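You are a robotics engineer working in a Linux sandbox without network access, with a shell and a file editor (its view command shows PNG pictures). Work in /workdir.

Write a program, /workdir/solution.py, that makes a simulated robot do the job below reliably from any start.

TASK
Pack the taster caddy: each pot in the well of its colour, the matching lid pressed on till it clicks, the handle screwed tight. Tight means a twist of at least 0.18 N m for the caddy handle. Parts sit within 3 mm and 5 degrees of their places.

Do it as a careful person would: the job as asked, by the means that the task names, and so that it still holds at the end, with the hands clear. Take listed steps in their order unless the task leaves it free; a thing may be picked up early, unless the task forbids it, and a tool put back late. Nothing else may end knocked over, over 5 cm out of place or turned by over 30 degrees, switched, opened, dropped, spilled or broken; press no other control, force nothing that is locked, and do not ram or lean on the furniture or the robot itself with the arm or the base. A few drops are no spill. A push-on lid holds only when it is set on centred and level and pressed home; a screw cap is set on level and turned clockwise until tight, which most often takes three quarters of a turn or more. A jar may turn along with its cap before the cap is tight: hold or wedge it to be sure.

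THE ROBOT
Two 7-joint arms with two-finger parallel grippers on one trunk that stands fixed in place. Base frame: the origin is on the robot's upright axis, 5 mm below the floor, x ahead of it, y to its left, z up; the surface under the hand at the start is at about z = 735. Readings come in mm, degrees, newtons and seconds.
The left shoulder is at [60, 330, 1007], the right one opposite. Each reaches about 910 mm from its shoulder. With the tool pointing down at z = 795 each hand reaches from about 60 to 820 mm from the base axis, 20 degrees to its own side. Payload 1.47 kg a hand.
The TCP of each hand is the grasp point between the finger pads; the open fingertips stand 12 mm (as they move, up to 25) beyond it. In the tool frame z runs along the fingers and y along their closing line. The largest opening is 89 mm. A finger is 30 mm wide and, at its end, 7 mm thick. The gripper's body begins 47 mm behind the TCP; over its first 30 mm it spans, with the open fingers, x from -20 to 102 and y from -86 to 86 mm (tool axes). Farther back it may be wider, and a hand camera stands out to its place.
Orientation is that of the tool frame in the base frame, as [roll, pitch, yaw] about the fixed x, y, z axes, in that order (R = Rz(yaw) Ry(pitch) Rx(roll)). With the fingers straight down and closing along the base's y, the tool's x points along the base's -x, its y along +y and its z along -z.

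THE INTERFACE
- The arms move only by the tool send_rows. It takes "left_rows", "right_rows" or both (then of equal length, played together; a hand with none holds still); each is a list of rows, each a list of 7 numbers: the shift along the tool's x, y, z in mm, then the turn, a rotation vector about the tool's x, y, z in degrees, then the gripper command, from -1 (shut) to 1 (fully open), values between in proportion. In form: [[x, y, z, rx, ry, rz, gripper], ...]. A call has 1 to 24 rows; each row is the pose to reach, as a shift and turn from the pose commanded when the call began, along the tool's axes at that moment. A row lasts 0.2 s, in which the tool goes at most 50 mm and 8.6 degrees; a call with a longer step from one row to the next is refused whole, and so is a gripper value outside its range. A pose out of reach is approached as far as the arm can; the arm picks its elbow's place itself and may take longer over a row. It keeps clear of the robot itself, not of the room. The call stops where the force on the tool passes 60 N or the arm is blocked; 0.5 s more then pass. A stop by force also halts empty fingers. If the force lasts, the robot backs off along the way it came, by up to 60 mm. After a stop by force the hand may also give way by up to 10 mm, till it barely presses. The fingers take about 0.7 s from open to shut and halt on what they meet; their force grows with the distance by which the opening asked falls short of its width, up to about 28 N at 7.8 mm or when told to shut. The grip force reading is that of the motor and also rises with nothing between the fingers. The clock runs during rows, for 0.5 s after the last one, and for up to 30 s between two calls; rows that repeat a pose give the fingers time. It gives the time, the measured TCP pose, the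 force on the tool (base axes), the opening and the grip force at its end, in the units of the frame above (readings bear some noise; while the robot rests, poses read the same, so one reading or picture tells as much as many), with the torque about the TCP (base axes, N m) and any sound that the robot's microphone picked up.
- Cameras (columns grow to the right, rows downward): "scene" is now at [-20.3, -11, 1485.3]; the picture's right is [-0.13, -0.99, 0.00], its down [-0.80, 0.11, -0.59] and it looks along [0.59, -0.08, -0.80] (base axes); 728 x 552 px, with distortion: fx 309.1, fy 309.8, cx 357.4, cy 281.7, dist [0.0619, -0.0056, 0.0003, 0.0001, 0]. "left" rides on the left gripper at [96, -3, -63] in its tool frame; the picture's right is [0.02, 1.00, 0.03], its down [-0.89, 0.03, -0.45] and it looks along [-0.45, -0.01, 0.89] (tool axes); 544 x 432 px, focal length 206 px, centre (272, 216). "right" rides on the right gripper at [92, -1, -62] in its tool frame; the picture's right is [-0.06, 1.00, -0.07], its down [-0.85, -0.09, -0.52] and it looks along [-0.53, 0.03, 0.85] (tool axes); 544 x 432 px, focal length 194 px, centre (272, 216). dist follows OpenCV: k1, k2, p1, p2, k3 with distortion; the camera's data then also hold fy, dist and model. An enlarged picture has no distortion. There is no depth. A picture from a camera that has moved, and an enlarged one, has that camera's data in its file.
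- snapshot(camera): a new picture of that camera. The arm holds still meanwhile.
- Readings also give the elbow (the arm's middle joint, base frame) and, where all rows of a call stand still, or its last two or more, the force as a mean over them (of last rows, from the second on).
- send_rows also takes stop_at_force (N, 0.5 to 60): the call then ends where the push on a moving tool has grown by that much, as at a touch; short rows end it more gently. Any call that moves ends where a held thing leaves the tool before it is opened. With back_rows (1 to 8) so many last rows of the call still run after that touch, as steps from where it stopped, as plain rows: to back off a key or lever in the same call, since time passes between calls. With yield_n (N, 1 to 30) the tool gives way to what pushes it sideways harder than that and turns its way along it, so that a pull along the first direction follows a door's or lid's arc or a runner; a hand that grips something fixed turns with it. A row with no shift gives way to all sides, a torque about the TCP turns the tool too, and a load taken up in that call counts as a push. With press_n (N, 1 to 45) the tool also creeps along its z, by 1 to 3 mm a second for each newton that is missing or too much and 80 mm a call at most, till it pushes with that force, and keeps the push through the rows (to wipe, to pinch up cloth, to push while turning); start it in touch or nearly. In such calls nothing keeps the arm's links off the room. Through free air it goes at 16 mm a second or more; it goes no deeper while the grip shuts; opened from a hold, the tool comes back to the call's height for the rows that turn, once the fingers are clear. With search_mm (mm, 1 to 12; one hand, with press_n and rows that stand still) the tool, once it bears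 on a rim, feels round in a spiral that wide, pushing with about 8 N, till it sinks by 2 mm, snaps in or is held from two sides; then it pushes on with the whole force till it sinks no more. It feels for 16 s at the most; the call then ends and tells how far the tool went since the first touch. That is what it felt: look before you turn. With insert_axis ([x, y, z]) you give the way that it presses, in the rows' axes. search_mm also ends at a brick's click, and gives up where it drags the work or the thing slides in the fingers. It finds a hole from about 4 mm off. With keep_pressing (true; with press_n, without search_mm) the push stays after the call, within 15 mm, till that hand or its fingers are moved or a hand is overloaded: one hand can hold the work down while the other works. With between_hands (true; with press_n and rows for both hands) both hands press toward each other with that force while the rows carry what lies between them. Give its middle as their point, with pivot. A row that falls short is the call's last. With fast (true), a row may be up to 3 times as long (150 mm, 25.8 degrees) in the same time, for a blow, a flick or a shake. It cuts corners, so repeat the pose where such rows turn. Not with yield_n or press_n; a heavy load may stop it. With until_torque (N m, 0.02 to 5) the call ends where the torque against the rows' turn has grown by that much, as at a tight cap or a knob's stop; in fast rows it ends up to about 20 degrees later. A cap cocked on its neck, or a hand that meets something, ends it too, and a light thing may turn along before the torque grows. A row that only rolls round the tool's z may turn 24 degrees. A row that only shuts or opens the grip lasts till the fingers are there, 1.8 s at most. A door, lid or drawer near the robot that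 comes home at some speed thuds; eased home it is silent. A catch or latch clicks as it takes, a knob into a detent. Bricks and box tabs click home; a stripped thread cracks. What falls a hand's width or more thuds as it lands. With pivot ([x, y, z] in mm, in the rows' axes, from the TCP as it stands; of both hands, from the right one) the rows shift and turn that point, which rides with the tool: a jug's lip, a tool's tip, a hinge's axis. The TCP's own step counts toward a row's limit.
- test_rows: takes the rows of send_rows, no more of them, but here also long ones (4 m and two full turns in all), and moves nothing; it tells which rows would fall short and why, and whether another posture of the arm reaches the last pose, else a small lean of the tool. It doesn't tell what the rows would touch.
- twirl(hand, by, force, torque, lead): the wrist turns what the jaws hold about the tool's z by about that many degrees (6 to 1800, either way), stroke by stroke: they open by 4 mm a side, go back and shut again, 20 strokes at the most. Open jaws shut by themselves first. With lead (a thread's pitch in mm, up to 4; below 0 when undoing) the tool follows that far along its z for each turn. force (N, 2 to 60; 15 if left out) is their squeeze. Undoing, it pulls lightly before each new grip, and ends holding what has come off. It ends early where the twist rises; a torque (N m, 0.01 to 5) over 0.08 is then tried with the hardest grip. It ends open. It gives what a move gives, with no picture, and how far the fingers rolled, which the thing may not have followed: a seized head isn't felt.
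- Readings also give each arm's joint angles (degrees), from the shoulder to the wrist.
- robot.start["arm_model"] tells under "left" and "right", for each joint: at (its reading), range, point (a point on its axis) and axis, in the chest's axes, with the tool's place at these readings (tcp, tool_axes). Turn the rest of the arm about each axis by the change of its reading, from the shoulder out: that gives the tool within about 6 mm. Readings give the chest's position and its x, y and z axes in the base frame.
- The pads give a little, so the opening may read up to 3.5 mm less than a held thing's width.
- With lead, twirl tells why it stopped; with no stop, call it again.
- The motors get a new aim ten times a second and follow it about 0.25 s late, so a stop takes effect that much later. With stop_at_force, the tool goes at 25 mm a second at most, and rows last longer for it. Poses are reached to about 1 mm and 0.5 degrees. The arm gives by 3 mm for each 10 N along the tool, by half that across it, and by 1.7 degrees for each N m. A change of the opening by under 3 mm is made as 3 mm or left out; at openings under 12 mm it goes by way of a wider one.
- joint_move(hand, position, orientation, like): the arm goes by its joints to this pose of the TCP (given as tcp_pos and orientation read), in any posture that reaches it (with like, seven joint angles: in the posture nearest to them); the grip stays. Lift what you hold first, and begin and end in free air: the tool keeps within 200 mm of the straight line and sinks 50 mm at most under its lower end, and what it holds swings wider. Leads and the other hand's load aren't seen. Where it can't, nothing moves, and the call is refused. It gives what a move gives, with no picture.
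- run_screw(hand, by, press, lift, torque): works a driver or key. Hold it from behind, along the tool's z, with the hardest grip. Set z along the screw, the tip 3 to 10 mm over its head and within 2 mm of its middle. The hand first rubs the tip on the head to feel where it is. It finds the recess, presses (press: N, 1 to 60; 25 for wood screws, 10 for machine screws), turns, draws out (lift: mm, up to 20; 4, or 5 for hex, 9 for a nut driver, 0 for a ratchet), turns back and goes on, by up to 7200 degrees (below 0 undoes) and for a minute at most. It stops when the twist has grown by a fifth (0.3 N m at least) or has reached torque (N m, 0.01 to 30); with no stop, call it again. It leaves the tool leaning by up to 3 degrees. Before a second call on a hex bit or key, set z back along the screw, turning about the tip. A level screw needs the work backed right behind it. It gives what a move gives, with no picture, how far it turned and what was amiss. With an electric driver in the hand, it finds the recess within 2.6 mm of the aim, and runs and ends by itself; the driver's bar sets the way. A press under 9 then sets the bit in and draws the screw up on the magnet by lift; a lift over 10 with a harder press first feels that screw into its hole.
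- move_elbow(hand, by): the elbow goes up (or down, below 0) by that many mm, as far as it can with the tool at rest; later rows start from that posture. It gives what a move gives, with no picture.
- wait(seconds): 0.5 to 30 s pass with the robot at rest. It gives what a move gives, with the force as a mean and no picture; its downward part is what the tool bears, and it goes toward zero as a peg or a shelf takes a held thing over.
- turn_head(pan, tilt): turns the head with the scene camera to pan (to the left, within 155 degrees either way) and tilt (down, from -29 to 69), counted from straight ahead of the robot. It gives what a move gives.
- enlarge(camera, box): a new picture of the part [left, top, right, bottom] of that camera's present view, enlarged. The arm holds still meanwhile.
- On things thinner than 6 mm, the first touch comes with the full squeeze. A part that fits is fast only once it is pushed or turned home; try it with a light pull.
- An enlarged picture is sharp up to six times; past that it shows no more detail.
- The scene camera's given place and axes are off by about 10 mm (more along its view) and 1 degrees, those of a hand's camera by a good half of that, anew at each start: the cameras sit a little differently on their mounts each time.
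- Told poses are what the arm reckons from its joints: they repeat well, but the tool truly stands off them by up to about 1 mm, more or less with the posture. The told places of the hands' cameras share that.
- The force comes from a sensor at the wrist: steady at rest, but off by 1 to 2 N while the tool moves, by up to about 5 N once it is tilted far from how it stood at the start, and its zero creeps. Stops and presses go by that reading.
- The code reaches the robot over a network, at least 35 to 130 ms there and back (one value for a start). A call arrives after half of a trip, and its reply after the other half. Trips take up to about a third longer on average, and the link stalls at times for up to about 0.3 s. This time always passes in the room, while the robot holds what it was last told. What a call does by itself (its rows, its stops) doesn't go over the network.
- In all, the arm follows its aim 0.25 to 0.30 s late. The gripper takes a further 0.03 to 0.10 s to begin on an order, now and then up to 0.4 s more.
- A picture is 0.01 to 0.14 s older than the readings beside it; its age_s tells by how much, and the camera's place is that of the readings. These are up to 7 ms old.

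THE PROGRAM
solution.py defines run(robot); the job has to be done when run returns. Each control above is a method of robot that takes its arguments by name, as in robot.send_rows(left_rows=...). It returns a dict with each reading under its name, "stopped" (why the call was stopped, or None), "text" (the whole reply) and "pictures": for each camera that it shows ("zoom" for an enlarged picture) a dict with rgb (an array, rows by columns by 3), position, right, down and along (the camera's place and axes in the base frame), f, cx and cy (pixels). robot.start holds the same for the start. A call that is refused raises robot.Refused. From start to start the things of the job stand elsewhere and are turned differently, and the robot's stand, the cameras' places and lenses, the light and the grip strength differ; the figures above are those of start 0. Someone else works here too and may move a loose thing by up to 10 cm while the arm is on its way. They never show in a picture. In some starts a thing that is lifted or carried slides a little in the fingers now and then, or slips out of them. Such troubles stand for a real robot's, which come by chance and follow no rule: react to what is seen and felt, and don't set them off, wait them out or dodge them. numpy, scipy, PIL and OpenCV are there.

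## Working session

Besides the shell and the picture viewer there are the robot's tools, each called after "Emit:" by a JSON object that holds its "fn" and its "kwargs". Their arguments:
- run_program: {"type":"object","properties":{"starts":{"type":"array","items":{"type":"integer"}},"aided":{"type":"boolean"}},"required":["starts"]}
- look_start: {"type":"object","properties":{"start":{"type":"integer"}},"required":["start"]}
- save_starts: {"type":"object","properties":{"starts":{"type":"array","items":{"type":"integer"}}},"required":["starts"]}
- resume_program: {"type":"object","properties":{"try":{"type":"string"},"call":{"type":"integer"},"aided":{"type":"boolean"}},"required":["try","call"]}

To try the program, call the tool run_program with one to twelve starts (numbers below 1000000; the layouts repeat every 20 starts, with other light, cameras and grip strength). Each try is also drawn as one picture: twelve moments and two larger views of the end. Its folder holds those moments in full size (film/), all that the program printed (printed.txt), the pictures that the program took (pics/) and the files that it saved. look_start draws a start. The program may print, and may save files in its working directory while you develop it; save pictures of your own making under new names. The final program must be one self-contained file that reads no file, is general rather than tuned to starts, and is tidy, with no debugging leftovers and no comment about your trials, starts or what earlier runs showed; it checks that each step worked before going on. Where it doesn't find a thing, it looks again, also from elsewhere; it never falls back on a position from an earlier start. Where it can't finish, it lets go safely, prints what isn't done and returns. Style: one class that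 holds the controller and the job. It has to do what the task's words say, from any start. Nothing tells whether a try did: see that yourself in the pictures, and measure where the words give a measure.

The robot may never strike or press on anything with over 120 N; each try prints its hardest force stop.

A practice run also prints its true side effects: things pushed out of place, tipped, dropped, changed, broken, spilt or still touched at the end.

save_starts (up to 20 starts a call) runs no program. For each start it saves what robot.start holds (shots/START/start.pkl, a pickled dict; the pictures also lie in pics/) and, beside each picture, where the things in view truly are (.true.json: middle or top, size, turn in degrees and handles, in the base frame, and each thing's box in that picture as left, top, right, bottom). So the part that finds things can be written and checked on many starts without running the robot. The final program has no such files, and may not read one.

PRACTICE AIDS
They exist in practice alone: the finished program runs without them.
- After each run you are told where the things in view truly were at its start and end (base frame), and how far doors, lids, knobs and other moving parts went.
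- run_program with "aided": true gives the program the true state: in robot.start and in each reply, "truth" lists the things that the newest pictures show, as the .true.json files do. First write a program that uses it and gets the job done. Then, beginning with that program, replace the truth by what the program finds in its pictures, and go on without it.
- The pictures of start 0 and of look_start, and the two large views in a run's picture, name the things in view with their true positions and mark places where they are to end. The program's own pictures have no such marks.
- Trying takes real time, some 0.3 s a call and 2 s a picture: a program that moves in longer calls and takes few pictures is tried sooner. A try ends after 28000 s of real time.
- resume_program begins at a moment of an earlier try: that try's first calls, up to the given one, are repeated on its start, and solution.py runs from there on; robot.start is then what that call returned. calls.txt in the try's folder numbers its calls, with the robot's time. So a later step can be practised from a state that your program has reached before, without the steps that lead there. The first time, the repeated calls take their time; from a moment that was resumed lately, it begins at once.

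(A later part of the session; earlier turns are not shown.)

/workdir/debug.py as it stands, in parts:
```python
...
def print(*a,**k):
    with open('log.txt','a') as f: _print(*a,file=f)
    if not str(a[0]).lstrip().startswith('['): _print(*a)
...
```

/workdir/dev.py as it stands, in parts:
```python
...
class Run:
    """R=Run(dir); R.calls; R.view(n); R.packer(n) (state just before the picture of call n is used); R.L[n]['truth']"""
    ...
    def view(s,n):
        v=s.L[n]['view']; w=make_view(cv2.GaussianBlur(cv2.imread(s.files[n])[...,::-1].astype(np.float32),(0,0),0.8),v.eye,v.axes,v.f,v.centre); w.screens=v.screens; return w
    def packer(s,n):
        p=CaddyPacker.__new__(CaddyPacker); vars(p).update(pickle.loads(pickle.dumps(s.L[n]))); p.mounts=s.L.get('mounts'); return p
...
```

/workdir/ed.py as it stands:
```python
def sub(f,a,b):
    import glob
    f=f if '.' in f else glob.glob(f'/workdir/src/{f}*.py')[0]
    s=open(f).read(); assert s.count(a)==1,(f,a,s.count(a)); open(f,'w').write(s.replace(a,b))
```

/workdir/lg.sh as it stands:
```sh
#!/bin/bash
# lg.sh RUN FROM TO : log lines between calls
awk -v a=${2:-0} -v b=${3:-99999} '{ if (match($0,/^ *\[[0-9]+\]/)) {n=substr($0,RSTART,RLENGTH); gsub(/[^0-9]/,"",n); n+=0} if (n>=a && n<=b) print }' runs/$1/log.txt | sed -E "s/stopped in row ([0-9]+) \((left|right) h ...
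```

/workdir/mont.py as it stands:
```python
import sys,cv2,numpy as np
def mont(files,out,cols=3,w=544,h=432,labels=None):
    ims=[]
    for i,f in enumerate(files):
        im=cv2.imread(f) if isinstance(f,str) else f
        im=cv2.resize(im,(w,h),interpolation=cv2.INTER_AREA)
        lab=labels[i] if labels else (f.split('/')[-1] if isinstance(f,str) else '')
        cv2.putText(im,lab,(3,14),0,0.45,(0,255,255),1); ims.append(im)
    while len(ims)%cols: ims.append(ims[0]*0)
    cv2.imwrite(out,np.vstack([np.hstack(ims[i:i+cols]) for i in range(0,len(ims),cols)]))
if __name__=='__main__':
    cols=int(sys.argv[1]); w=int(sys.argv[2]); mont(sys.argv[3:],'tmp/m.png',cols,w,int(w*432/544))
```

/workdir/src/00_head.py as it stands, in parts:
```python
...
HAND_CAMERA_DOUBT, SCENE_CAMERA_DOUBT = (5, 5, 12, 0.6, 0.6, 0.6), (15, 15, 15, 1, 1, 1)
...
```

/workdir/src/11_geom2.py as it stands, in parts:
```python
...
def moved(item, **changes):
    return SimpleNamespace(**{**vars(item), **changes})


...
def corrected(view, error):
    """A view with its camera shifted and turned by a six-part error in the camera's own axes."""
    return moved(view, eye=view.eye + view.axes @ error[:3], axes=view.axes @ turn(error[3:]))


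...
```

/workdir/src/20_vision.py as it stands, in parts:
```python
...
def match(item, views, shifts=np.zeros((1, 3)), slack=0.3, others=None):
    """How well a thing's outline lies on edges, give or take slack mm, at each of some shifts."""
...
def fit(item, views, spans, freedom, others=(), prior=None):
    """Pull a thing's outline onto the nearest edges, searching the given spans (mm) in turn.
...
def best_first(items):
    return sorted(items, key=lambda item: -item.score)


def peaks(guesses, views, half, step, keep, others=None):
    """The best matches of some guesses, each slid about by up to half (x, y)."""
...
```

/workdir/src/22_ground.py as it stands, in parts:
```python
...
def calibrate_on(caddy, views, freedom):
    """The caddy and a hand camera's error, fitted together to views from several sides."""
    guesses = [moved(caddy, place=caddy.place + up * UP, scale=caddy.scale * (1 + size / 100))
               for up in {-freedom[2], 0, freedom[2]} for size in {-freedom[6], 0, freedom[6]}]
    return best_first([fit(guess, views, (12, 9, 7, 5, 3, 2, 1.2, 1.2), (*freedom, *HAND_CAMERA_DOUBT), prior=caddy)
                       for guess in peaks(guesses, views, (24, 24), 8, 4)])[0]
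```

View /workdir/tmp/m.png

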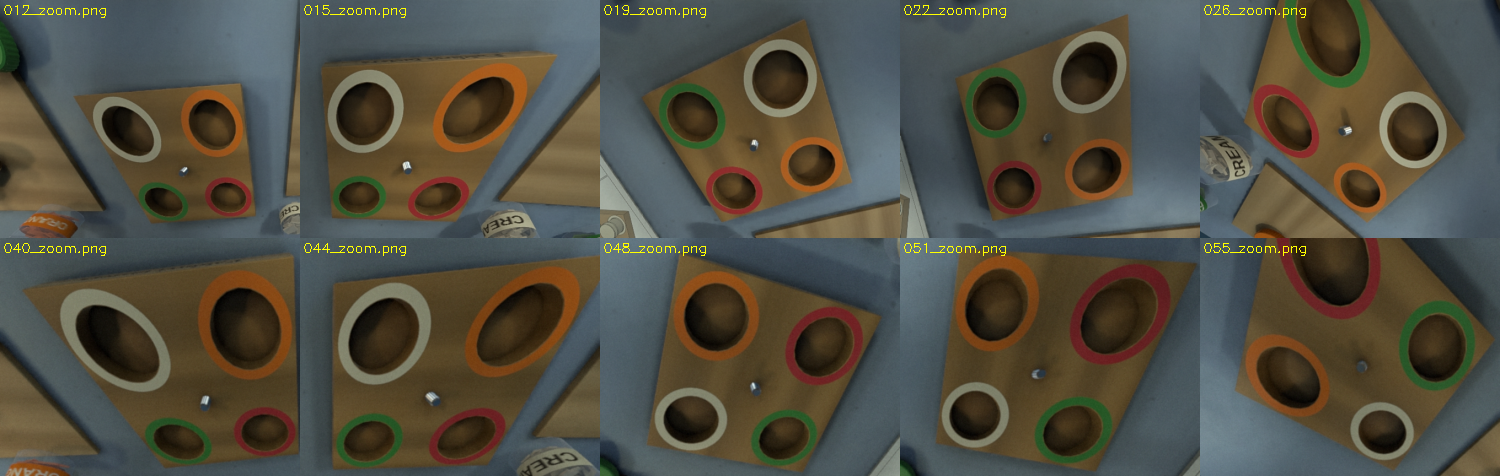

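```bash
cd /workdir && python3 - <<'E'
from dev import *
R=Run('030_start139'); s=R.packer(45); V=[R.view(n) for n in (33,36,39,42,45)]
fr=np.array((1,1,0.3,0,0,0.2,0)); c=calibrate_on(s.caddy,V,fr); print(c.score,c.camera_error,c.place-s.caddy.place,[round(match(c,[corrected(v,c.camera_error)],others=())[0],2) for v in V])
rng=np.random.default_rng(0)
for k in range(14):
    e=rng.normal(size=6)*HAND_CAMERA_DOUBT*(k>0)
    c=fit(s.caddy,[corrected(v,e) for v in V],(12,9,7,5,3,2,1.2,1.2),(*fr,*HAND_CAMERA_DOUBT)); print(round(c.score,2),c.camera_error+e,c.place-s.caddy.place)
E
grep -h "calibrate:" runs/0{15,17,19,25,26,28,30}_*/log.txt | sed -E 's/.* s [0-9./]+ //' | tr -d '[]' | python3 -c "
import sys,numpy as np
a=np.array([[float(x) for x in l.split()] for l in sys.stdin]); print(len(a),a.std(0).round(1),np.abs(a).max(0))"
```

```text
0.4965272638445566 [-2.4  -0.84  6.72  0.25 -0.12 -1.47] [ 4.82  4.1  -0.17] [np.float64(0.22), np.float64(0.29), np.float64(0.81), np.float64(0.83), np.float64(0.29)]
0.82 [-8.48  1.41  8.25  0.07 -0.34 -0.77] [ 0.1  -1.74  0.17]
0.37 [-11.84   7.68   4.88   1.01   0.48   0.85] [ 1.07 -1.1   0.34]
0.3 [-5.65  2.57 -3.46  0.55 -0.92 -0.95] [-0.11 -0.91 -0.35]
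0.82 [-8.43  1.61  8.37  0.08 -0.34 -0.77] [ 0.1  -1.74  0.17]
0.33 [-12.2   -0.08   1.24  -0.35   1.55  -1.  ] [ 1.39 -0.88 -0.27]
0.82 [-8.51  1.5   8.22  0.08 -0.34 -0.76] [ 0.11 -1.73  0.17]
0.82 [-8.48  1.47  8.3   0.07 -0.34 -0.76] [ 0.11 -1.73  0.15]
0.26 [ 2.16  6.03  7.8   0.68 -0.24 -1.67] [ 0.84 -0.91 -0.12]
0.27 [ 0.31  8.35  7.57  1.26 -0.1  -1.67] [ 0.08  0.22 -0.32]
0.82 [-8.44  1.43  8.28  0.07 -0.34 -0.77] [ 0.11 -1.73  0.16]
0.82 [-8.47  1.44  8.27  0.07 -0.33 -0.77] [ 0.11 -1.73  0.17]
0.27 [-1.79  7.49  7.61  1.1   0.03 -1.52] [-0.11  0.06 -0.24]
0.82 [-8.54  1.71  8.41  0.07 -0.33 -0.77] [ 0.11 -1.74  0.17]
0.82 [-8.37  1.28  8.21  0.07 -0.33 -0.77] [ 0.1  -1.74  0.18]
79 [3.5 2.9 7.  0.4 0.4 0.4] [10.2  8.1 20.6  1.   1.4  0.8]
```

```bash
cd /workdir && python3 - <<'E'
from ed import sub
sub('22','''    return best_first([fit(guess, views, (12, 9, 7, 5, 3, 2, 1.2, 1.2), (*freedom, *HAND_CAMERA_DOUBT), prior=caddy)
                       for guess in peaks(guesses, views, (24, 24), 8, 4)])[0]
''','''    fits = []
    for error in 1.4 * np.vstack([np.zeros(6), np.eye(3, 6), -np.eye(3, 6)]) * HAND_CAMERA_DOUBT:
        shifted = [corrected(view, error) for view in views]
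        for guess in [caddy] + peaks(guesses, shifted, (24, 24), 8, 2):
            found = fit(guess, shifted, (12, 9, 7, 5, 3, 2, 1.2, 1.2), (*freedom, *HAND_CAMERA_DOUBT), prior=caddy)
            fits.append(moved(found, camera_error=found.camera_error + error))
    return best_first(fits)[0]
''')
E
cat > t_cal.py <<'E'
from dev import *
from multiprocessing import Pool
def one(d):
    R=Run(d); rng=np.random.default_rng(len(d)+int(d[-2:].strip('t'))); txt=open(d+'/log.txt').read()
    ms=re.findall(r'\[(\d+)\] t\d+ calibrate: .* \[(.*)\]',txt)[:2]; o=[]
    for first,(n,e0) in zip((True,False),ms):
        ns=[c for c in R.calls if c<=int(n)][-5:]; V=[R.view(c) for c in ns]; s=R.packer(ns[-1]); e0=np.array(e0.split(),float)
        for k in range(3):
            e=rng.normal(size=6)*[7,7,14,.8,.8,.8]; W=[corrected(v,e0-e) for v in V]; caddy=s.caddy; t=time.time()
            if first:
                guesses = [moved(caddy, scale=caddy.scale * size) for size in np.arange(0.88, 1.14, 0.04)]
                seen = best_first([fit(guess, W[:1], (8, 5, 3, 2), (30, 30, 0, 2, 2, 5, 10)) for guess in peaks(guesses, W[:1], (66, 66), 6, 5)])[0]
                caddy = moved(caddy, place=seen.place, scale=(seen.scale + caddy.scale) / 2)
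            c=calibrate_on(caddy,W,np.array((30, 30, 10, 0, 0, 10, 4) if first else (1, 1, 0.3, 0, 0, 0.2, 0)))
            o.append(f"{min(match(c,[corrected(v,c.camera_error)],others=())[0] for v in W):.2f}")
    return d,o,round(time.time()-t)
cv2.setNumThreads(1)
for r in Pool(2).imap(one,sorted(glob.glob('runs/028_*')+glob.glob('runs/030_*'))): print(*r)
E
python3 t_cal.py
```

```text
runs/028_start101 ['0.84', '0.84', '0.84', '0.80', '0.80', '0.80'] 6
runs/028_start113 ['0.84', '0.84', '0.84', '0.82', '0.82', '0.82'] 6
runs/028_start114 ['0.81', '0.81', '0.81', '0.78', '0.78', '0.78'] 6
runs/028_start116 ['0.80', '0.80', '0.80', '0.80', '0.80', '0.80'] 6
runs/028_start119 ['0.81', '0.81', '0.81', '0.82', '0.82', '0.82'] 6
runs/028_start129 ['0.85', '0.85', '0.85', '0.82', '0.82', '0.82'] 6
runs/030_start121 ['0.81', '0.81', '0.81', '0.84', '0.84', '0.84'] 6
runs/030_start122 ['0.81', '0.81', '0.81', '0.74', '0.74', '0.74'] 6
runs/030_start123 ['0.80', '0.80', '0.80', '0.76', '0.76', '0.76'] 6
runs/030_start125 ['0.85', '0.85', '0.85', '0.73', '0.74', '0.73'] 6
runs/030_start133 ['0.80', '0.80', '0.80', '0.83', '0.83', '0.83'] 5
runs/030_start139 ['0.83', '0.83', '0.83', '0.53', '0.36', '0.34'] 6
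```

```bash
cd /workdir && python3 - <<'E'
from dev import *
R=Run('030_start139'); s=R.packer(45); V=[R.view(n) for n in (33,36,39,42,45)]
print(calibrate_on(s.caddy,V,np.array((1,1,0.3,0,0,0.2,0))).score)
E
cat > lq.sh <<'E'
#!/bin/bash
./lg.sh $1 $2 $3 ${4:-165} | grep -v "press_n\|follow_caddy\|search:\|saf: 3\|twirl" | sed -E 's/ t[0-9]+ / /; s/guess \[[^]]*\]//; s/Looking again: (the )?/!! /; s/recognise/rec/'
E
chmod +x lq.sh; ./lq.sh 030_start121 170 357 | tail -22; echo; ./lq.sh 030_start122 170 357 | tail -7; echo; ./lq.sh 030_start123 60 440 | grep -B5 -A3 "no room\|cant get"
```

```text
0.8199510236894818
[294] DROP red pot row 6/12 at [591.8 162.2 809.6] caddy [628.6 45. 766. ]
!! red pot slipped out of the fingers.
[309] inspect: True  r 0.88 -> red pot [584.9 153.9 775.9] tilt 53.5 sc 0.54 r 0.93 ERR [-0.1 -0.1 0.9] T54
 REFUSED joint_move it found no way there; nothing moved
[345] rec: 1 red pot [584.3 154.6 776.3] tilt 53.0 sc 0.55 r 0.94 ERR [-0.7 0.6 1.3] T54
[345] rec: 1 orange lid [522.3 172.3 753.4] tilt 0.0 sc 0.83 r 1.03 ERR [-1.7 0.3 -0.6] T0
[350] rec: 2 red pot [584.3 154.1 775.4] tilt 53.0 sc 0.55 r 1.02 ERR [-0.7 0.1 0.4] T54
[350] rec: 1 orange lid [522.5 172.3 753.6] tilt 0.0 sc 0.82 r 1.03 ERR [-1.5 0.3 -0.4] T0
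 [352] {saf: 4.5} p[589.4, 140.0, 799.7] F[0.0, 0.3, -0.4] T[0.02, 0.02, 0.02] w66.7 q7 -105.1 TOUCH 15
!! fingers met something on their way to the red pot.
Traceback (most recent call last):
 File "solution.py", line 1809, in run
 try: CaddyPacker(r).run()
 ~~~~~~~~~~~~~~~~~~^^
 File "solution.py", line 1729, in run
 self.survey(None if "scene" in self.camera_error else self.get_bearings())
 ~~~~~~~~~~~^^^^^^^^^^^^^^^^^^^^^^^^^^^^^^^^^^^^^^^^^^^^^^^^^^^^^^^^^^^^^^^
 File "solution.py", line 1175, in survey
KeyError: green pot

cpu 217

 self.survey(None if "scene" in self.camera_error else self.get_bearings())
 ~~~~~~~~~~~^^^^^^^^^^^^^^^^^^^^^^^^^^^^^^^^^^^^^^^^^^^^^^^^^^^^^^^^^^^^^^^
 File "solution.py", line 1175, in survey
 ~~~~~~~~~~^^^^^^
KeyError: red pot

cpu 145

[259] rec: 1 green pot [657.2 66.6 771.1] tilt 64.7 sc 0.55 r 0.95 ERR [-0.8 0.6 1.1] T65
[262] rec: 2 green pot [657.1 66.5 770.4] tilt 64.7 sc 0.56 r 1.05 ERR [-0.9 0.5 0.4] T65
[266] pick_up: green pot right tilt 50 h 10.2 open 67 merit 25.4 margin 8.0 ease 32,33 w 50.1/51.2
[271] check_hold: green pot [528.6 198.7 785.5] tilt 14.0 sc 0.19 r 1.05 ERR [-0.4 -0.3 -5.5] T62 d [-2. -0.3 -6.9] [ -0.1 -13.9 -0.1]
 [276] {saf: 4.5} p[529.8, 200.6, 790.9] F[0.0, 0.7, -0.3] T[-0.07, -0.03, 0.06] w50.1 q7 -115.2 TOUCH 3
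!! there is no room to put down the green pot.
[281] check_hold: green pot [666.2 205.6 782.9] tilt 0.1 sc 0.17 r 1.05 ERR [-0.8 1.6 -5.1] T48 d [ 0.1 -0.5 0.2] [-0. 0. -0.]
[299] inspect: True  r 0.86 -> green pot [666.3 206.9 759.6] tilt 90.1 sc 0.49 r 0.84 ERR [ 0.3 -0.1 0.6] T90
[308] inspect: False  r 0.50 -> orange pot [338.2 119.5 763. ] tilt 62.4 sc 0.43 r 0.50 ERR [-216.8 45.5 -8. ] T60
--
[332] rec: 1 cream pot [544.6 -8.7 769.7] tilt 115.8 sc 0.45 r 0.78 ERR [-0.4 0.3 -0.3] T114
[336] pick_up: orange pot left tilt -90 h 0.0 open 67 merit 19.2 margin 5.5 ease 58,20 w 50.4/51.2
[341] check_hold: orange pot [527.5 205.4 779.7] tilt 90.1 sc 0.47 r 0.78 ERR [-0.5 -0.6 -0.3] T91 d [ 0. 0.5 -0.2] [0. 0. 0.]
[352] rec: 1 cream pot [545. -8.7 771.1] tilt 113.8 sc 0.47 r 0.82 ERR [-0. 0.3 1.1] T114
[355] rec: 2 cream pot [544.9 -8.8 770.7] tilt 114.1 sc 0.39 r 0.57 ERR [-0.1 0.2 0.7] T114
!! fingers cant get at the cream pot.
[362] rec: 1 cream pot [545.2 -8.8 771.3] tilt 113.7 sc 0.52 r 0.89 ERR [0.2 0.2 1.3] T114
[367] rec: 2 cream pot [545.2 -8.1 772.6] tilt 115.2 sc 0.33 r 0.42 ERR [0.2 0.9 2.6] T114
[372] pick_up: cream pot right tilt -40 h 10.2 open 67 merit -11.2 margin -2.8 ease 12,32 w 50.1/51.2
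```

```bash
cd /workdir && ./lq.sh 030_start122 170 357 | grep "^\[\|!!" | tail -6; ./lq.sh 030_start123 372 400;  python3 - <<'E'
from dev import *
import os
A=Run('030_start121'); B=Run('030_start122'); C=Run('030_start123')
os.system("python3 mont.py 3 480 "+' '.join([A.files[345],A.files[350],B.files[B.calls[-5]],C.files[262],C.files[271],C.files[352]]))
E
```

```text
[194] rec: 2 orange pot [469. 15.8 753.7] tilt 90.6 sc 0.38 r 0.77 ERR [-0. -0.2 1.7] T90
[202] roll_clear: orange pot [-1. -0.2 0. ]
[205] rec: 1 orange pot [451. 10.6 755.6] tilt 91.8 sc 0.46 r 0.79 ERR [ 2. -1.4 3.6] T90
[208] rec: 2 orange pot [449.3 10.5 753.7] tilt 92.2 sc 0.43 r 0.79 ERR [ 0.3 -1.5 1.7] T90
!! fingers cant get at the orange pot.
[372] pick_up: cream pot right tilt -40 h 10.2 open 67 merit -11.2 margin -2.8 ease 12,32 w 50.1/51.2
[377] check_hold: cream pot [ 546.7 -155.8 788. ] tilt 2.3 sc 0.29 r 0.42 ERR [-1.3 1.2 1. ] T2 d [-3.2 -0.3 -3.3] [ 0.1 -2.2 -0. ]
[385] rec: 1 cream pot [ 548.2 -155.8 762.7] tilt 0.0 sc 0.51 r 0.87 ERR [0.2 0.2 0.7] T0
[385] rec: 1 handle [ 545.8 -228. 750.2] tilt 88.7 sc 0.51 r 0.88 ERR [-0.2 0. 0.2] T89
[388] rec: 2 cream pot [ 548.1 -155.8 762.7] tilt 0.0 sc 0.49 r 0.81 ERR [0.1 0.2 0.7] T0
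[388] rec: 1 handle [ 545.8 -227.9 750.3] tilt 88.6 sc 0.51 r 0.88 ERR [-0.2 0.1 0.3] T89
[392] pick_up: cream pot right tilt 0 h 11.3 open 67 merit 26.0 margin 10.4 ease 24,31 w 49.6/51.2
[397] check_hold: cream pot [550.2 -15.8 805.1] tilt 0.4 sc 0.43 r 0.81 ERR [-0.8 -0.8 1.1] T0 d [-0.3 0.4 -0. ] [-0. 0. 0.]
```

View /workdir/tmp/m.png

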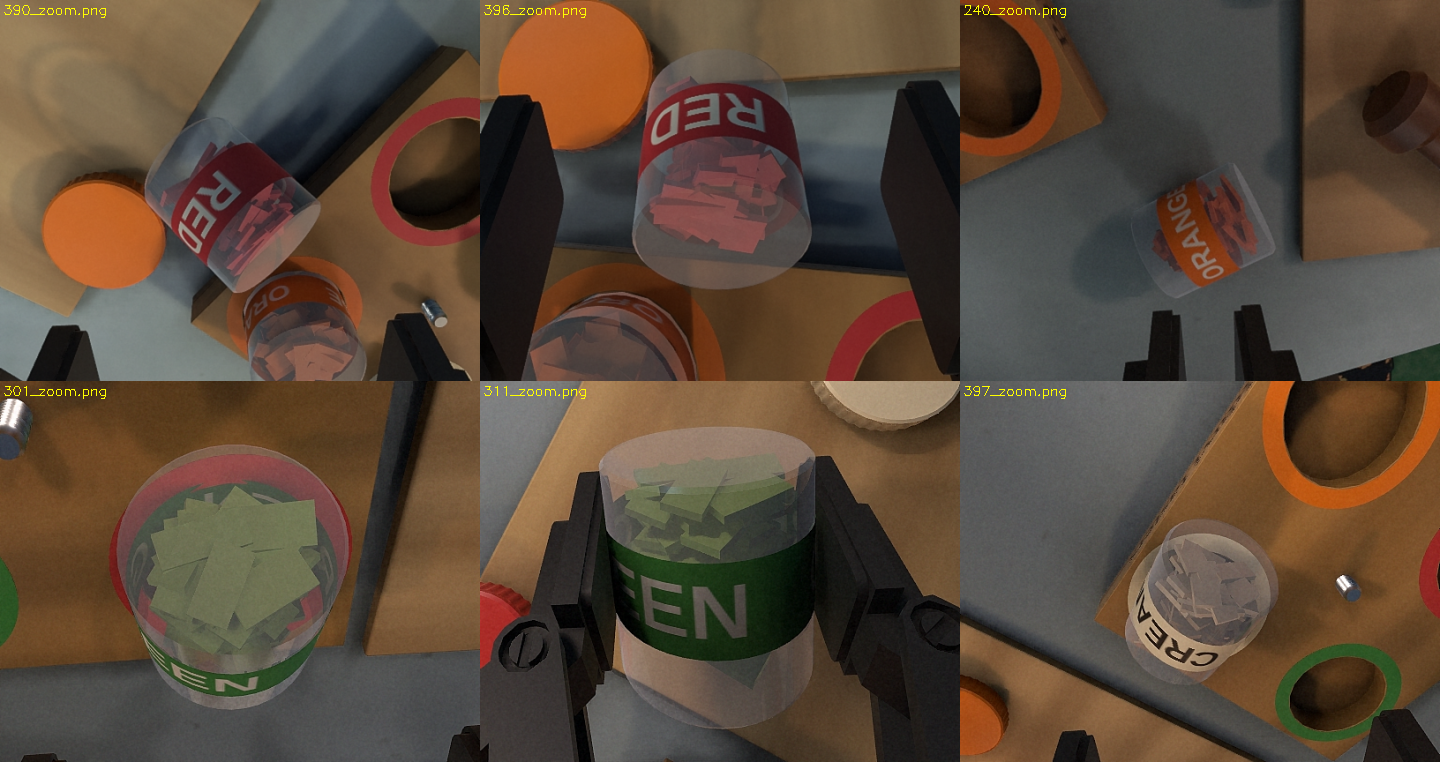

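```bash
cd /workdir && wc -l src/*.py && cat src/00_head.py src/10_geom.py src/11_geom2.py
```

```text
   70 src/00_head.py
   53 src/10_geom.py
  119 src/11_geom2.py
   84 src/12_arm.py
  142 src/20_vision.py
  243 src/21_find.py
   59 src/22_ground.py
   63 src/23_grips.py
  184 src/30_motion.py
  286 src/40_look.py
  176 src/50_plan.py
  267 src/60_job.py
   54 src/collect.py
 1800 total
"""Pack the taster caddy: pots into their wells, lids clicked on, the handle screwed tight.

Things are found by matching the outlines of their shapes to the edges in the pictures.
The caddy's rings give the size of the kit and serve to calibrate the cameras.
Units are mm, degrees, newtons and newton metres; places are in the base frame.
"""
from collections import Counter
from contextlib import suppress
from itertools import permutations, product
from types import SimpleNamespace

import cv2
import numpy as np
from scipy import ndimage
from scipy.spatial.transform import Rotation

AHEAD, LEFT, UP = np.eye(3)
SIDE = {"left": 1, "right": -1}
COLOURS = {"green": (-0.5, 0.7), "red": (1.0, 0.05), "orange": (0.6, 0.85), "cream": (0.1, 0.2)}
PARTS = [*product(("pot", "lid"), COLOURS), ("handle", None)]

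# The robot.
SHOULDER = {hand: np.array([60.0, 330.0 * side, 1007.0]) for hand, side in SIDE.items()}
UPPER_ARM, FOREARM, WRIST_OFFSET, HAND_LENGTH = 297.7, 351.2, 76.0, 247.0
UPPER_ARM_KINK, FOREARM_KINK = 10.2, 12.8
FULL_OPENING, SHUT_OPENING = 89.0, 14.0
WORK_X, WORK_Y, ROUGH_LEVEL = (200, 1100), (-760, 760), 735.0
SAFE_HEIGHT, ARM_SPREAD = 88.0, 0.1
HAND_CAMERA_DOUBT, SCENE_CAMERA_DOUBT = (5, 5, 12, 0.6, 0.6, 0.6), (15, 15, 15, 1, 1, 1)

# The kit at its nominal size. A round part is given along its axis, from its middle: the circles
# that show as edges (height, radius), its sides as pairs of those, and the cylinders (from, to,
# radius) that hide what lies behind them and that fill it. score is how well its outline usually
# matches, seat the height of its middle over the caddy's top, and step the angle between the
# attitudes that a search tries. Its axis is tilted as in usual, lying or, after a fall, fallen.
SHAPES = {
    "pot": dict(half=28.0, radius=25.0, score=0.58, seat=12.0, step=12, crest=0.0,
                usual=[0], lying=90, fallen=[0, 25, 55, 75, 90], rolls=[0, 15, -15, 30, -30],
                circles=[(-26.2, 25.05), (-8.9, 25.15), (12.6, 25.25), (27, 25.05)],
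                sides=[((-26, 25.1), (26, 25.1))], opaque=[(-25, 12, 24.5)], solid=[(-28, 28, 25)]),
    "lid": dict(half=6.0, radius=28.3, score=0.8, seat=37.0, step=12,
                usual=[0], lying=90, fallen=[0, 25, 50, 70, 90], rolls=[0, 20, -20],
                circles=[(-5.4, 28.25), (4.9, 28.2)],
                sides=[((-5, 28.3), (4, 28.3))], opaque=[(-5.4, 4.9, 28.2)], solid=[(-6, 6, 28.3)]),
    "handle": dict(half=53.0, radius=17.0, score=0.58, seat=53.0, step=8, crest=29.5,
                   usual=[0, 88.7], lying=88.7, fallen=[0, 45, 70, 88.7, 107, 132], rolls=[0],
                   circles=[(-53, 14.9), (-45.6, 14.9), (33, 16.9), (46.9, 16.9), (52.9, 13)],
                   sides=[((-53, 15), (-46, 15)), ((-44, 9.8), (24, 8.6)), ((25, 9), (33, 17)),
                          ((33, 17), (47, 17)), ((47, 17), (53, 13))],
                   opaque=[(-53, -45.6, 14.9), (-45, 53, 8.6), (29, 52.5, 13), (33, 46.9, 16.9)],
                   solid=[(-53, -44, 15), (-44, 28, 10), (28, 53, 17)]),
}
WIDTHS = {"pot": [(-28, 50.0)], "lid": [(-6, 56.5)], "handle": [(-53, 29.6), (-30, 19.0), (12, 33.6)],
          "caddy": [(0, 8.0)]}  # What the fingers meet, from which height on.
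CADDY_HALF, CADDY_HEIGHT, WELL_PITCH, WELL_DEPTH = 85.0, 26.0, 48.0, 16.0
POT_SQUEEZE = 4.0  # A pot may be thin-walled, and would crack in the full grip.
STUD_HEIGHT, STUD_RADIUS, THREAD_LENGTH, THREAD_PITCH = 14.0, 4.0, 4.2, 1.5
RING_INNER, RING_OUTER = 26.0, 34.0
CORNERS = np.array([[1.0, 1, 0], [-1, 1, 0], [-1, -1, 0], [1, -1, 0]])
BOARD_THICKNESS = 8.0
LEAFLET_HALF, LEAFLET_HEIGHT, LEAFLET_LEAN = 210.0, 270.0, 20.0
LEAST_OUTLINE, CADDY_SCORE = 110.0, 0.5
TRACE_RATING, LEAST_RATING, SURE_RATING = 0.22, 0.5, 0.72
INSPECTION_STANCES = ((-130, 220, 30), (-10, 220, 30), (110, 220, 30))
CALIBRATION_STANCES = ((-150, 230, 15, -25), (-80, 300, 25), (-70, 200, 12, -20, -15), (-10, 220, 8, 20, 10))
SEARCH_STANCES = ((60, 250, 0), (0, 0, 0), (-100, 250, -100), (0, 420, -60))
LID_PUSHES = (13, 21, 29, 36, 41, 45)
TIGHT, FIRM = 0.22, 0.32
MOST_STEPS, MOST_REPEATS = 45, 5


def unit(v):
    return v / (np.linalg.norm(v, axis=-1, keepdims=True) + 1e-12)


def across(v, axis):
    """The part of v that is square to a unit axis."""
    return v - (v @ axis)[..., None] * axis


def heading(yaw):
    return np.array([np.cos(np.radians(yaw)), np.sin(np.radians(yaw)), 0.0])


def bearing(v):
    return np.degrees(np.arctan2(v[1], v[0]))


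def angle(a, b):
    return np.degrees(np.arccos(np.clip(unit(a) @ unit(b), -1, 1)))


def signed_angle(a, b, axis):
    return np.degrees(np.arctan2(np.cross(a, b) @ axis, a @ b))


def corner(a, b, opposite):
    """The angle between two sides of a triangle."""
    return np.degrees(np.arccos(np.clip((a * a + b * b - opposite ** 2) / (2 * a * b), -1, 1)))


def turn(axis, degrees=1.0):
    return cv2.Rodrigues(np.radians(degrees) * np.asarray(axis, float))[0]


def swing(a, b):
    """The least turn that takes direction a to direction b."""
    return turn(unit(np.cross(a, b)), angle(a, b))


def pointing_down(yaw):
    """Tool axes with the fingers down and the hand's camera looking towards yaw."""
    return turn(UP, yaw) @ np.diag([-1.0, 1.0, -1.0])


def leaning(yaw, degrees):
    """The turn that leans downward fingers towards yaw."""
    return turn(heading(yaw - 90), degrees)


def turn_vector(axes):
    return Rotation.from_matrix(axes).as_rotvec(degrees=True)


def thing(kind, place, scale, axes=np.eye(3), colour=None):
    """A part or the caddy. A part's place is its middle, the caddy's the middle of its top."""
    return SimpleNamespace(kind=kind, place=np.array(place, float), scale=scale, axes=axes, colour=colour,
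                           score=0.0, rating=0.0, measured=False)


def moved(item, **changes):
    return SimpleNamespace(**{**vars(item), **changes})


def turned_over(item):
    return moved(item, axes=item.axes * [1, -1, -1])


def name_of(item):
    return f"{item.colour} {item.kind}" if item.colour else item.kind


def is_lying(item):
    return bool(abs(item.axes[2, 2]) < 0.6)


def is_upright(item):
    return bool(item.axes[2, 2] >= 0.6)


def circle(height, radius, spacing):
    """Points and tangents of a level circle round the z axis."""
    count = max(8, int(2 * np.pi * radius / spacing))
    a = np.arange(count) * 2 * np.pi / count
    return (np.c_[radius * np.cos(a), radius * np.sin(a), np.full(count, height)],
            np.c_[-np.sin(a), np.cos(a), np.zeros(count)])


def segment(a, b, spacing):
    """Points and tangents of a straight line."""
    count = max(1, int(np.linalg.norm(b - a) / spacing))
    return a + np.outer((np.arange(count) + 0.5) / count, b - a), np.tile(unit(b - a), (count, 1))


def grid(half_x, half_y, step):
    """Level offsets, rows by columns by 3."""
    x, y = (step * np.arange(-int(half / step), int(half / step) + 1) for half in (half_x, half_y))
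    return np.dstack([*np.meshgrid(x, y, indexing="ij"), np.zeros((len(x), len(y)))])


def hidden(points, eye, cylinder):
    """Which points a cylinder (middle, axis, half length, radius) hides from the eye."""
    middle, axis, half, radius = cylinder
    start, ray = points - middle, eye - points
    flat_start, flat_ray = across(start, axis), across(ray, axis)
    a, b = (flat_ray ** 2).sum(-1) + 1e-9, (flat_start * flat_ray).sum(-1)
    root = b * b - a * ((flat_start ** 2).sum(-1) - radius ** 2)
    width = np.sqrt(np.maximum(root, 0))
    ends = (np.array([[-half], [half]]) - start @ axis) / (ray @ axis + 1e-9)
    enter = np.maximum(np.maximum((-b - width) / a, ends.min(0)), 0)
    return (root > 0) & (enter < np.minimum(np.minimum((width - b) / a, ends.max(0)), 1))


def project(view, points):
    local = (points - view.eye) @ view.axes
    return local[..., :2] * (view.f / np.maximum(local[..., 2:], 1.0)) + view.centre


def framed(view, pixels, margin=3):
    return ((pixels > margin) & (pixels < view.size - 1 - margin)).all(-1)


def sample(image, pixels):
    """Image values at an array (rows by columns by 2) of pixels; zero outside the image."""
    return cv2.remap(image, pixels.astype(np.float32), None, cv2.INTER_LINEAR)


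def corrected(view, error):
    """A view with its camera shifted and turned by a six-part error in the camera's own axes."""
    return moved(view, eye=view.eye + view.axes @ error[:3], axes=view.axes @ turn(error[3:]))


def edge_field(view, blur):
    """Edge directions as doubled-angle vectors, about 1 long on any clear edge and spread by blur pixels."""
    blur = round(2 * blur) / 2
    if 0 not in view.fields:
        gx, gy = (cv2.Sobel(view.tone, cv2.CV_32F, *order, scale=0.125) for order in ((1, 0), (0, 1)))
        xx, yy, xy = (gx * gx).sum(2), (gy * gy).sum(2), (gx * gy).sum(2)
        floor = 4 * np.median((xx + yy)[view.rgb.any(2)]) + 2e-5
        view.fields[0] = np.dstack([xx - yy, 2 * xy]) / (cv2.dilate(xx + yy, np.ones((3, 3))) + floor)[..., None]
    if blur not in view.fields:
        view.fields[blur] = cv2.GaussianBlur(view.fields[0], (0, 0), blur) * np.float32(np.hypot(1, blur / 1.3))
    return view.fields[blur]


def normals(view, points, tangents):
    along = unit(project(view, points + 0.1 * tangents) - project(view, points))
    return np.c_[along[:, 1], -along[:, 0]]


def doubled(normal):
    """Unit vectors at twice their angle, so that opposite ones are the same."""
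    return np.c_[normal[:, 0] ** 2 - normal[:, 1] ** 2, 2 * normal[:, 0] * normal[:, 1]].astype(np.float32)


def nearest_edges(view, points, tangents, span):
    """For each outline point the likeliest edge within span pixels: its pixel, normal and weight."""
    pixels, normal = project(view, points), normals(view, points, tangents)
    steps = np.arange(-span - 1, span + 1.1, 0.5)
    line = pixels[:, None] + normal[:, None] * steps[:, None]
    beside = normal[:, None, ::-1] * [1, -1]
    profile = sum(sample(view.tone, line + k * beside) for k in (-1.5, 0, 1.5)) / 3
    slope = np.linalg.norm(profile[:, 2:] - profile[:, :-2], axis=2)
    clear = (sample(edge_field(view, 0), line[:, 2:-2]) * doubled(normal)[:, None]).sum(2).clip(0)
    left, top, right = slope[:, :-2], slope[:, 1:-1], slope[:, 2:]
    merit = clear * top ** 0.3 * (top >= left) * (top >= right) * np.exp(-(steps[2:-2] / span) ** 2)
    pick = np.arange(len(points)), merit.argmax(1)
    bulge = np.minimum(left[pick] - 2 * top[pick] + right[pick], -1e-9)
    offset = steps[2:-2][pick[1]] + 0.5 * np.clip(0.5 * (left[pick] - right[pick]) / bulge, -1, 1)
    weight = clear[pick] * (merit[pick] > 0) * (clear[pick] > 0.2) * framed(view, pixels, span + 3)
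    return pixels + normal * offset[:, None], normal, weight
```

```bash
cd /workdir && cat src/60_job.py
```

```text
    # ------------------------------------------------------------------ the job

    def is_seated(self, part):
        """Whether a part is in its seat, fastened or not."""
        off = part.place - self.seat(part).place
        return np.linalg.norm(off[:2]) < 4 and abs(off[2]) < 7 and angle(part.axes[:, 2], UP) < 6

    def lower_into(self, plan, depth, proud=0.0):
        """Set the held part into its seat. It has to sink by a depth past the first touch, and then stands proud."""
        hand = plan.hand
        for attempt in range(3):
            pose = raised(self.line_up(plan, proud + depth + 6), proud)
            self.tare = np.array(self.state[hand + "_wrist_force"])
            self.feel(hand, raised(pose, -5), step=1.2)
            if self.pose(hand)[0][2] > pose[0][2] + depth / 2 and attempt:
                self.send(hand, [self.pose(hand)] * 6, press_n=8, search_mm=4, insert_axis=(-pose[1][2]).tolist())
            if self.pose(hand)[0][2] < pose[0][2] + depth / 2:
                self.press(hand, 8)
                return
            self.move(hand, raised(self.pose(hand), 15), step=5, within=4)
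        raise RuntimeError(f"the {plan.name} doesn't go into its seat")

    def pack_pot(self, plan):
        """Put a pot into its well, and see that it stands there."""
        plan = self.pick_up(plan)
        hand, pot = plan.hand, plan.pick.part
        if self.is_seated(pot):
            return self.release()
        self.lower_into(plan, WELL_DEPTH * pot.scale)
        self.release()
        self.rise(hand)
        view = self.look(hand, [self.seat(pot), self.caddy], 8)
        self.follow_caddy([view], list(self.parts.values()))
        if not self.check_well(pot, view):
            raise RuntimeError(f"the {plan.name} doesn't stand in its well")

    def touch_top(self, hand, part):
        """Set the fingertips on a part in its seat. Gives by how much it stands too high."""
        seated = self.seat(part)
        pose = self.poise(hand, seated.place + SHAPES[part.kind]["half"] * part.scale * UP, 16)
        if not self.feel(hand, raised(pose, -5), step=1.5):
            raise RuntimeError(f"the {name_of(part)} isn't felt in its seat")
        return self.pose(hand)[0][2] - pose[0][2]

    def pack_lid(self, plan):
        """Set a lid on its pot, and press it on with the fingertips, no harder than it needs."""
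        plan = self.pick_up(plan)
        hand, pose = plan.hand, self.line_up(plan, 15)
        self.sounds, self.tare = [], np.array(self.state[hand + "_wrist_force"])
        if not self.feel(hand, raised(pose, -7), step=1.0):
            pot = name_of(moved(plan.pick.part, kind="pot"))
            self.packed.discard(pot)
            self.fallen[pot] = pose[0]
            raise RuntimeError(f"the {plan.name} met no pot")
        self.press(hand, 7)
        self.release()
        self.fallen[plan.name] = pose[0]
        if self.touch_top(hand, plan.place.part) > 5:
            self.press(hand, 10)
        for force in LID_PUSHES:
            self.press(hand, force)
            if self.clicked():
                break
        self.unload(hand)
        self.rise(hand)
        if self.clicked():
            self.silent.discard(plan.name)
        elif plan.name not in self.silent:
            self.silent.add(plan.name)
            raise RuntimeError(f"the {plan.name} didn't click")

    def clicked(self):
        return any("snap" in sound or "click" in sound for sound in self.sounds)

    def pack_handle(self, plan):
        """Set the handle on its stud, unless it is there already, and screw it tight."""
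        plan = self.pick_up(plan)
        hand, handle = plan.hand, plan.pick.part
        if not self.is_seated(handle):
            self.lower_into(plan, (STUD_HEIGHT - THREAD_LENGTH) * handle.scale, THREAD_LENGTH * handle.scale)
        self.unload(hand)
        self.held, self.parts["handle"] = None, self.seat(handle)
        self.fallen["handle"] = self.caddy.place
        for _ in range(5):
            if self.note(self.robot.twirl(hand=hand, by=720, force=25, lead=THREAD_PITCH, torque=0.12))["stopped"]:
                break
        self.opening[hand] = self.state[hand + "_width"]
        twist = self.tighten(hand)
        self.unload(hand)
        self.set_opening(hand, plan.grip.opening)
        high = self.touch_top(hand, handle)
        self.rise(hand)
        if twist < TIGHT or high > 2.8:
            raise RuntimeError("the handle didn't come tight")

    def tighten(self, hand):
        """Turn the handle on by degrees, pressing down so that the caddy stays. Gives the twist reached."""
        idle = self.note(self.robot.wait(seconds=0.5))[hand + "_ft_torque"][2]
        self.set_opening(hand, 0)
        self.press(hand, 12)
        twists = [0]
        while twists[-1] < FIRM and len(twists) < 32:
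            place, axes = self.pose(hand)
            place += 0.12 * across(self.state[hand + "_wrist_force"] - self.tare, UP)
            self.send(hand, [(place, axes @ turn(UP, 0.6 * k)) for k in (1, 2, 2)], press_n=12)
            twists.append(self.state[hand + "_ft_torque"][2] - idle)
        return max(twists)

    def stand_up(self, part):
        """Put a part down upright where it can be packed from; or, as a first step, lay it where that can be done."""
        goals = [goal for goal in self.free_places(part, lying=False) if self.plan(goal, [self.seat(part)])]
        plan = self.plan(part, goals)
        if not is_upright(part) and (not plan or plan.margin < 2 or plan.pick.ease < 8):
            plan = plan if plan and name_of(part) in self.laid else self.plan_to_lay(part) or plan
        hemmed = not plan or plan.margin < 2 * self.misses[name_of(part)]
        if hemmed and is_lying(part) and part.kind != "lid" and part.place[2] < self.level + 40:
            side = unit(np.cross(part.axes[:, 2], UP))
            gains = [self.access(moved(part, place=part.place + by * side)) - self.access(part) for by in (24, -24)]
            if max(gains) > 3:
                return self.roll_clear(part, side * np.sign(gains[0] - gains[1] + 1e-6))
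        self.shift(part, plan)

    def access(self, part):
        """How well the fingers can get round a lying part."""
        return max((stance.merit - grip.cost for hand, grip in product(SIDE, grips_for(part, False))
                    for stance in self.stances(hand, part, grip, 80)), default=-1000 - part.place[0])

    def roll_clear(self, part, way):
        """Roll a lying pot or handle under the fingertips, away from what hems it in."""
        hand = nearer_hand(part.place)
        views = [self.look_from(hand, part, 45, *stance) for stance in INSPECTION_STANCES[:2]]
        found = self.recognise(hand, part, views, 24)
        if not found:
            self.fallen[name_of(part)] = part.place
            raise RuntimeError(f"the {name_of(part)} isn't where it was seen")
        shape = SHAPES[part.kind]
        crest = found.place + part.scale * (shape["crest"] * found.axes[:, 2] + shape["radius"] * UP)
        pose = self.poise(hand, crest + 2 * way, 12, bearing(way) + np.array([0, 180]))
        self.tare = np.array(self.state[hand + "_wrist_force"])
        if self.feel(hand, raised(pose, -6), step=1.2) and self.pose(hand)[0][2] < pose[0][2] + 4:
            place, axes = self.pose(hand)
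            self.send(hand, [(place + by * way, axes) for by in np.arange(-4, 42, 2).clip(0, 34)],
                      press_n=5, insert_axis=(-axes[2]).tolist())
            self.parts[name_of(part)] = moved(found, place=found.place + 17 * way)
        self.move(hand, raised(self.pose(hand), 5), step=1)
        self.rise(hand)

    def plan_to_lay(self, part):
        """A plan for laying a part where it is easily stood up."""
        goals = self.free_places(part, lying=True)
        eases = [max((min(stance.ease, 40) + min(stance.margin, 8) for hand in SIDE for grip in grips_for(goal, True)[::2]
                      for stance in self.stances(hand, goal, grip, 80)), default=-50) for goal in goals]
        for lack in (12, 25, 40):
            plan = self.plan(part, [goal for goal, ease in zip(goals, eases) if ease > max(max(eases) - lack, 4)])
            if plan:
                return plan

    def shift(self, part, plan):
        """Take a part to a free place."""
        if not plan:
            raise RuntimeError(f"the {name_of(part)} is out of reach")
        plan = self.pick_up(plan)
        self.set_down(plan.place.part, plan.place.pose)
        self.laid = {plan.name} if is_lying(plan.place.part) else set()

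    def caddy_shift(self):
        """The least slide, clear of boards and loose parts, that has the handle's seat well within reach."""
        caddy, handle = self.caddy, self.seat(kit(self.caddy)[-1])
        above = holding(handle, grips_for(handle, True)[0])[0] + 66 * UP
        rim = outline(moved(caddy, place=np.r_[caddy.place[:2], self.level + 10]), None, 12)[0]
        loose = [part for name, part in self.parts.items() if name not in self.packed]

        def gap(shift):
            points = np.vstack([rim + k * shift for k in (0.3, 0.6, 1)])
            return min([4, -inside_boards(self.boards, points).max()] + [distance_to(p, points).min() for p in loose])

        def ease(shift):
            return max(posture(hand, above + shift, pointing_down(180))[1] for hand in SIDE)

        def merit(shift):
            length = np.linalg.norm(shift)
            return min(ease(shift), 12) - length / 4 - 8 * (length > 0) - 4 * (length > 42) + 5 * gap(shift)

        return max(grid(130, 70, 7)[:19].reshape(-1, 3), key=merit) if ease(0 * UP) < 4 else 0 * UP

    def draw_in(self, shift):
        """Slide the caddy over the table by its stud."""
        plan = self.plan(self.caddy, [self.caddy])
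        if not plan:
            raise RuntimeError("the caddy is out of reach")
        hand, before = plan.hand, self.caddy.place
        self.bring(hand, self.hover(plan))
        self.see_caddy(hand, self.look(hand, [self.caddy], 8))
        plan = self.plan(self.caddy, [self.caddy], [hand])
        if not plan or np.linalg.norm(self.caddy.place - before) > 8:
            raise RuntimeError("the caddy has moved")
        place, axes = self.close_on(plan)
        self.feel(hand, (place + shift, axes), force=15, step=3)
        self.set_opening(hand, plan.grip.opening)
        self.caddy = moved(self.caddy, place=self.caddy.place + across(self.pose(hand)[0] - place, UP))
        self.rise(hand)
        self.set_opening(hand, FULL_OPENING)
        self.see_caddy(hand, self.look(hand, [self.caddy], 20))

    def next_step(self):
        """Pack the easiest of the parts whose turn it is (pots, then lids, then the handle), or make that possible."""
        due = [part for part in kit(self.caddy) if name_of(part) not in self.packed]
        parts = [self.parts[name_of(part)] for part in due if part.kind == due[0].kind and name_of(part) in self.parts]
        if not parts:
            raise RuntimeError(f"the {name_of(due[0])} can't be found")
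        shift = self.caddy_shift()
        if shift.any():
            return self.draw_in(shift)
        parts = [part for part in parts if distance_to(self.caddy, part.place * [1, 1, 0] + self.level * UP) < 0] or parts
        plans = [self.plan(part, [self.seat(part)]) for part in parts if is_upright(part)]
        plan = max(filter(None, plans), default=None, key=lambda plan: plan.merit + (
            plan.place.part.place - self.caddy.place) @ unit(self.caddy.place - plan.pick.part.place) / 20)
        if not plan:
            return self.stand_up(parts[0])
        handle = self.parts.get("handle")
        if handle and plan.name != "handle" and distance_to(handle, hull(plan.pick.part)).min() < 8:
            clearing = self.plan_to_lay(handle)
            if clearing:
                return self.shift(handle, clearing)
        {"pot": self.pack_pot, "lid": self.pack_lid, "handle": self.pack_handle}[due[0].kind](plan)
        self.parts[plan.name] = moved(self.seat(plan.pick.part), measured=True)
        self.packed.add(plan.name)
        self.fallen.pop(plan.name, None)

    def let_go(self):
        """Put down what a hand still holds: at a free place, or failing that where it is."""
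        if self.held:
            part = from_frame(self.held, self.pose(self.held.hand))
            self.fallen[name_of(part)] = part.place
            for goal in self.free_places(part, lying=not is_upright(part)):
                with suppress(RuntimeError):
                    if self.held:
                        self.set_down(goal, self.aim(goal))
        if self.held:
            self.feel(self.held.hand, raised(self.pose(self.held.hand), -100), step=4)
            self.release()

    def run(self):
        names = [f"{colour} {kind}" if colour else kind for kind, colour in PARTS]
        troubles, surveyed = Counter(), False
        for _ in range(MOST_STEPS):
            if len(self.packed) == len(names) or MOST_REPEATS in troubles.values():
                break
            try:
                if not surveyed:
                    self.let_go()
                    self.survey(None if "scene" in self.camera_error else self.get_bearings())
                    surveyed = True
                self.next_step()
            except (RuntimeError, self.robot.Refused) as trouble:
                print(f"Looking again: {trouble}.")
                troubles[str(trouble)] += 1
                surveyed = False
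        for finish in (self.let_go, lambda: self.park(SIDE)):
            with suppress(RuntimeError, self.robot.Refused):
                finish()
        left = [name for name in names if name not in self.packed - self.silent]
        print("Not done: " + ", ".join(left) + "." if left else "The caddy is packed.")


def run(robot):
    CaddyPacker(robot).run()
```

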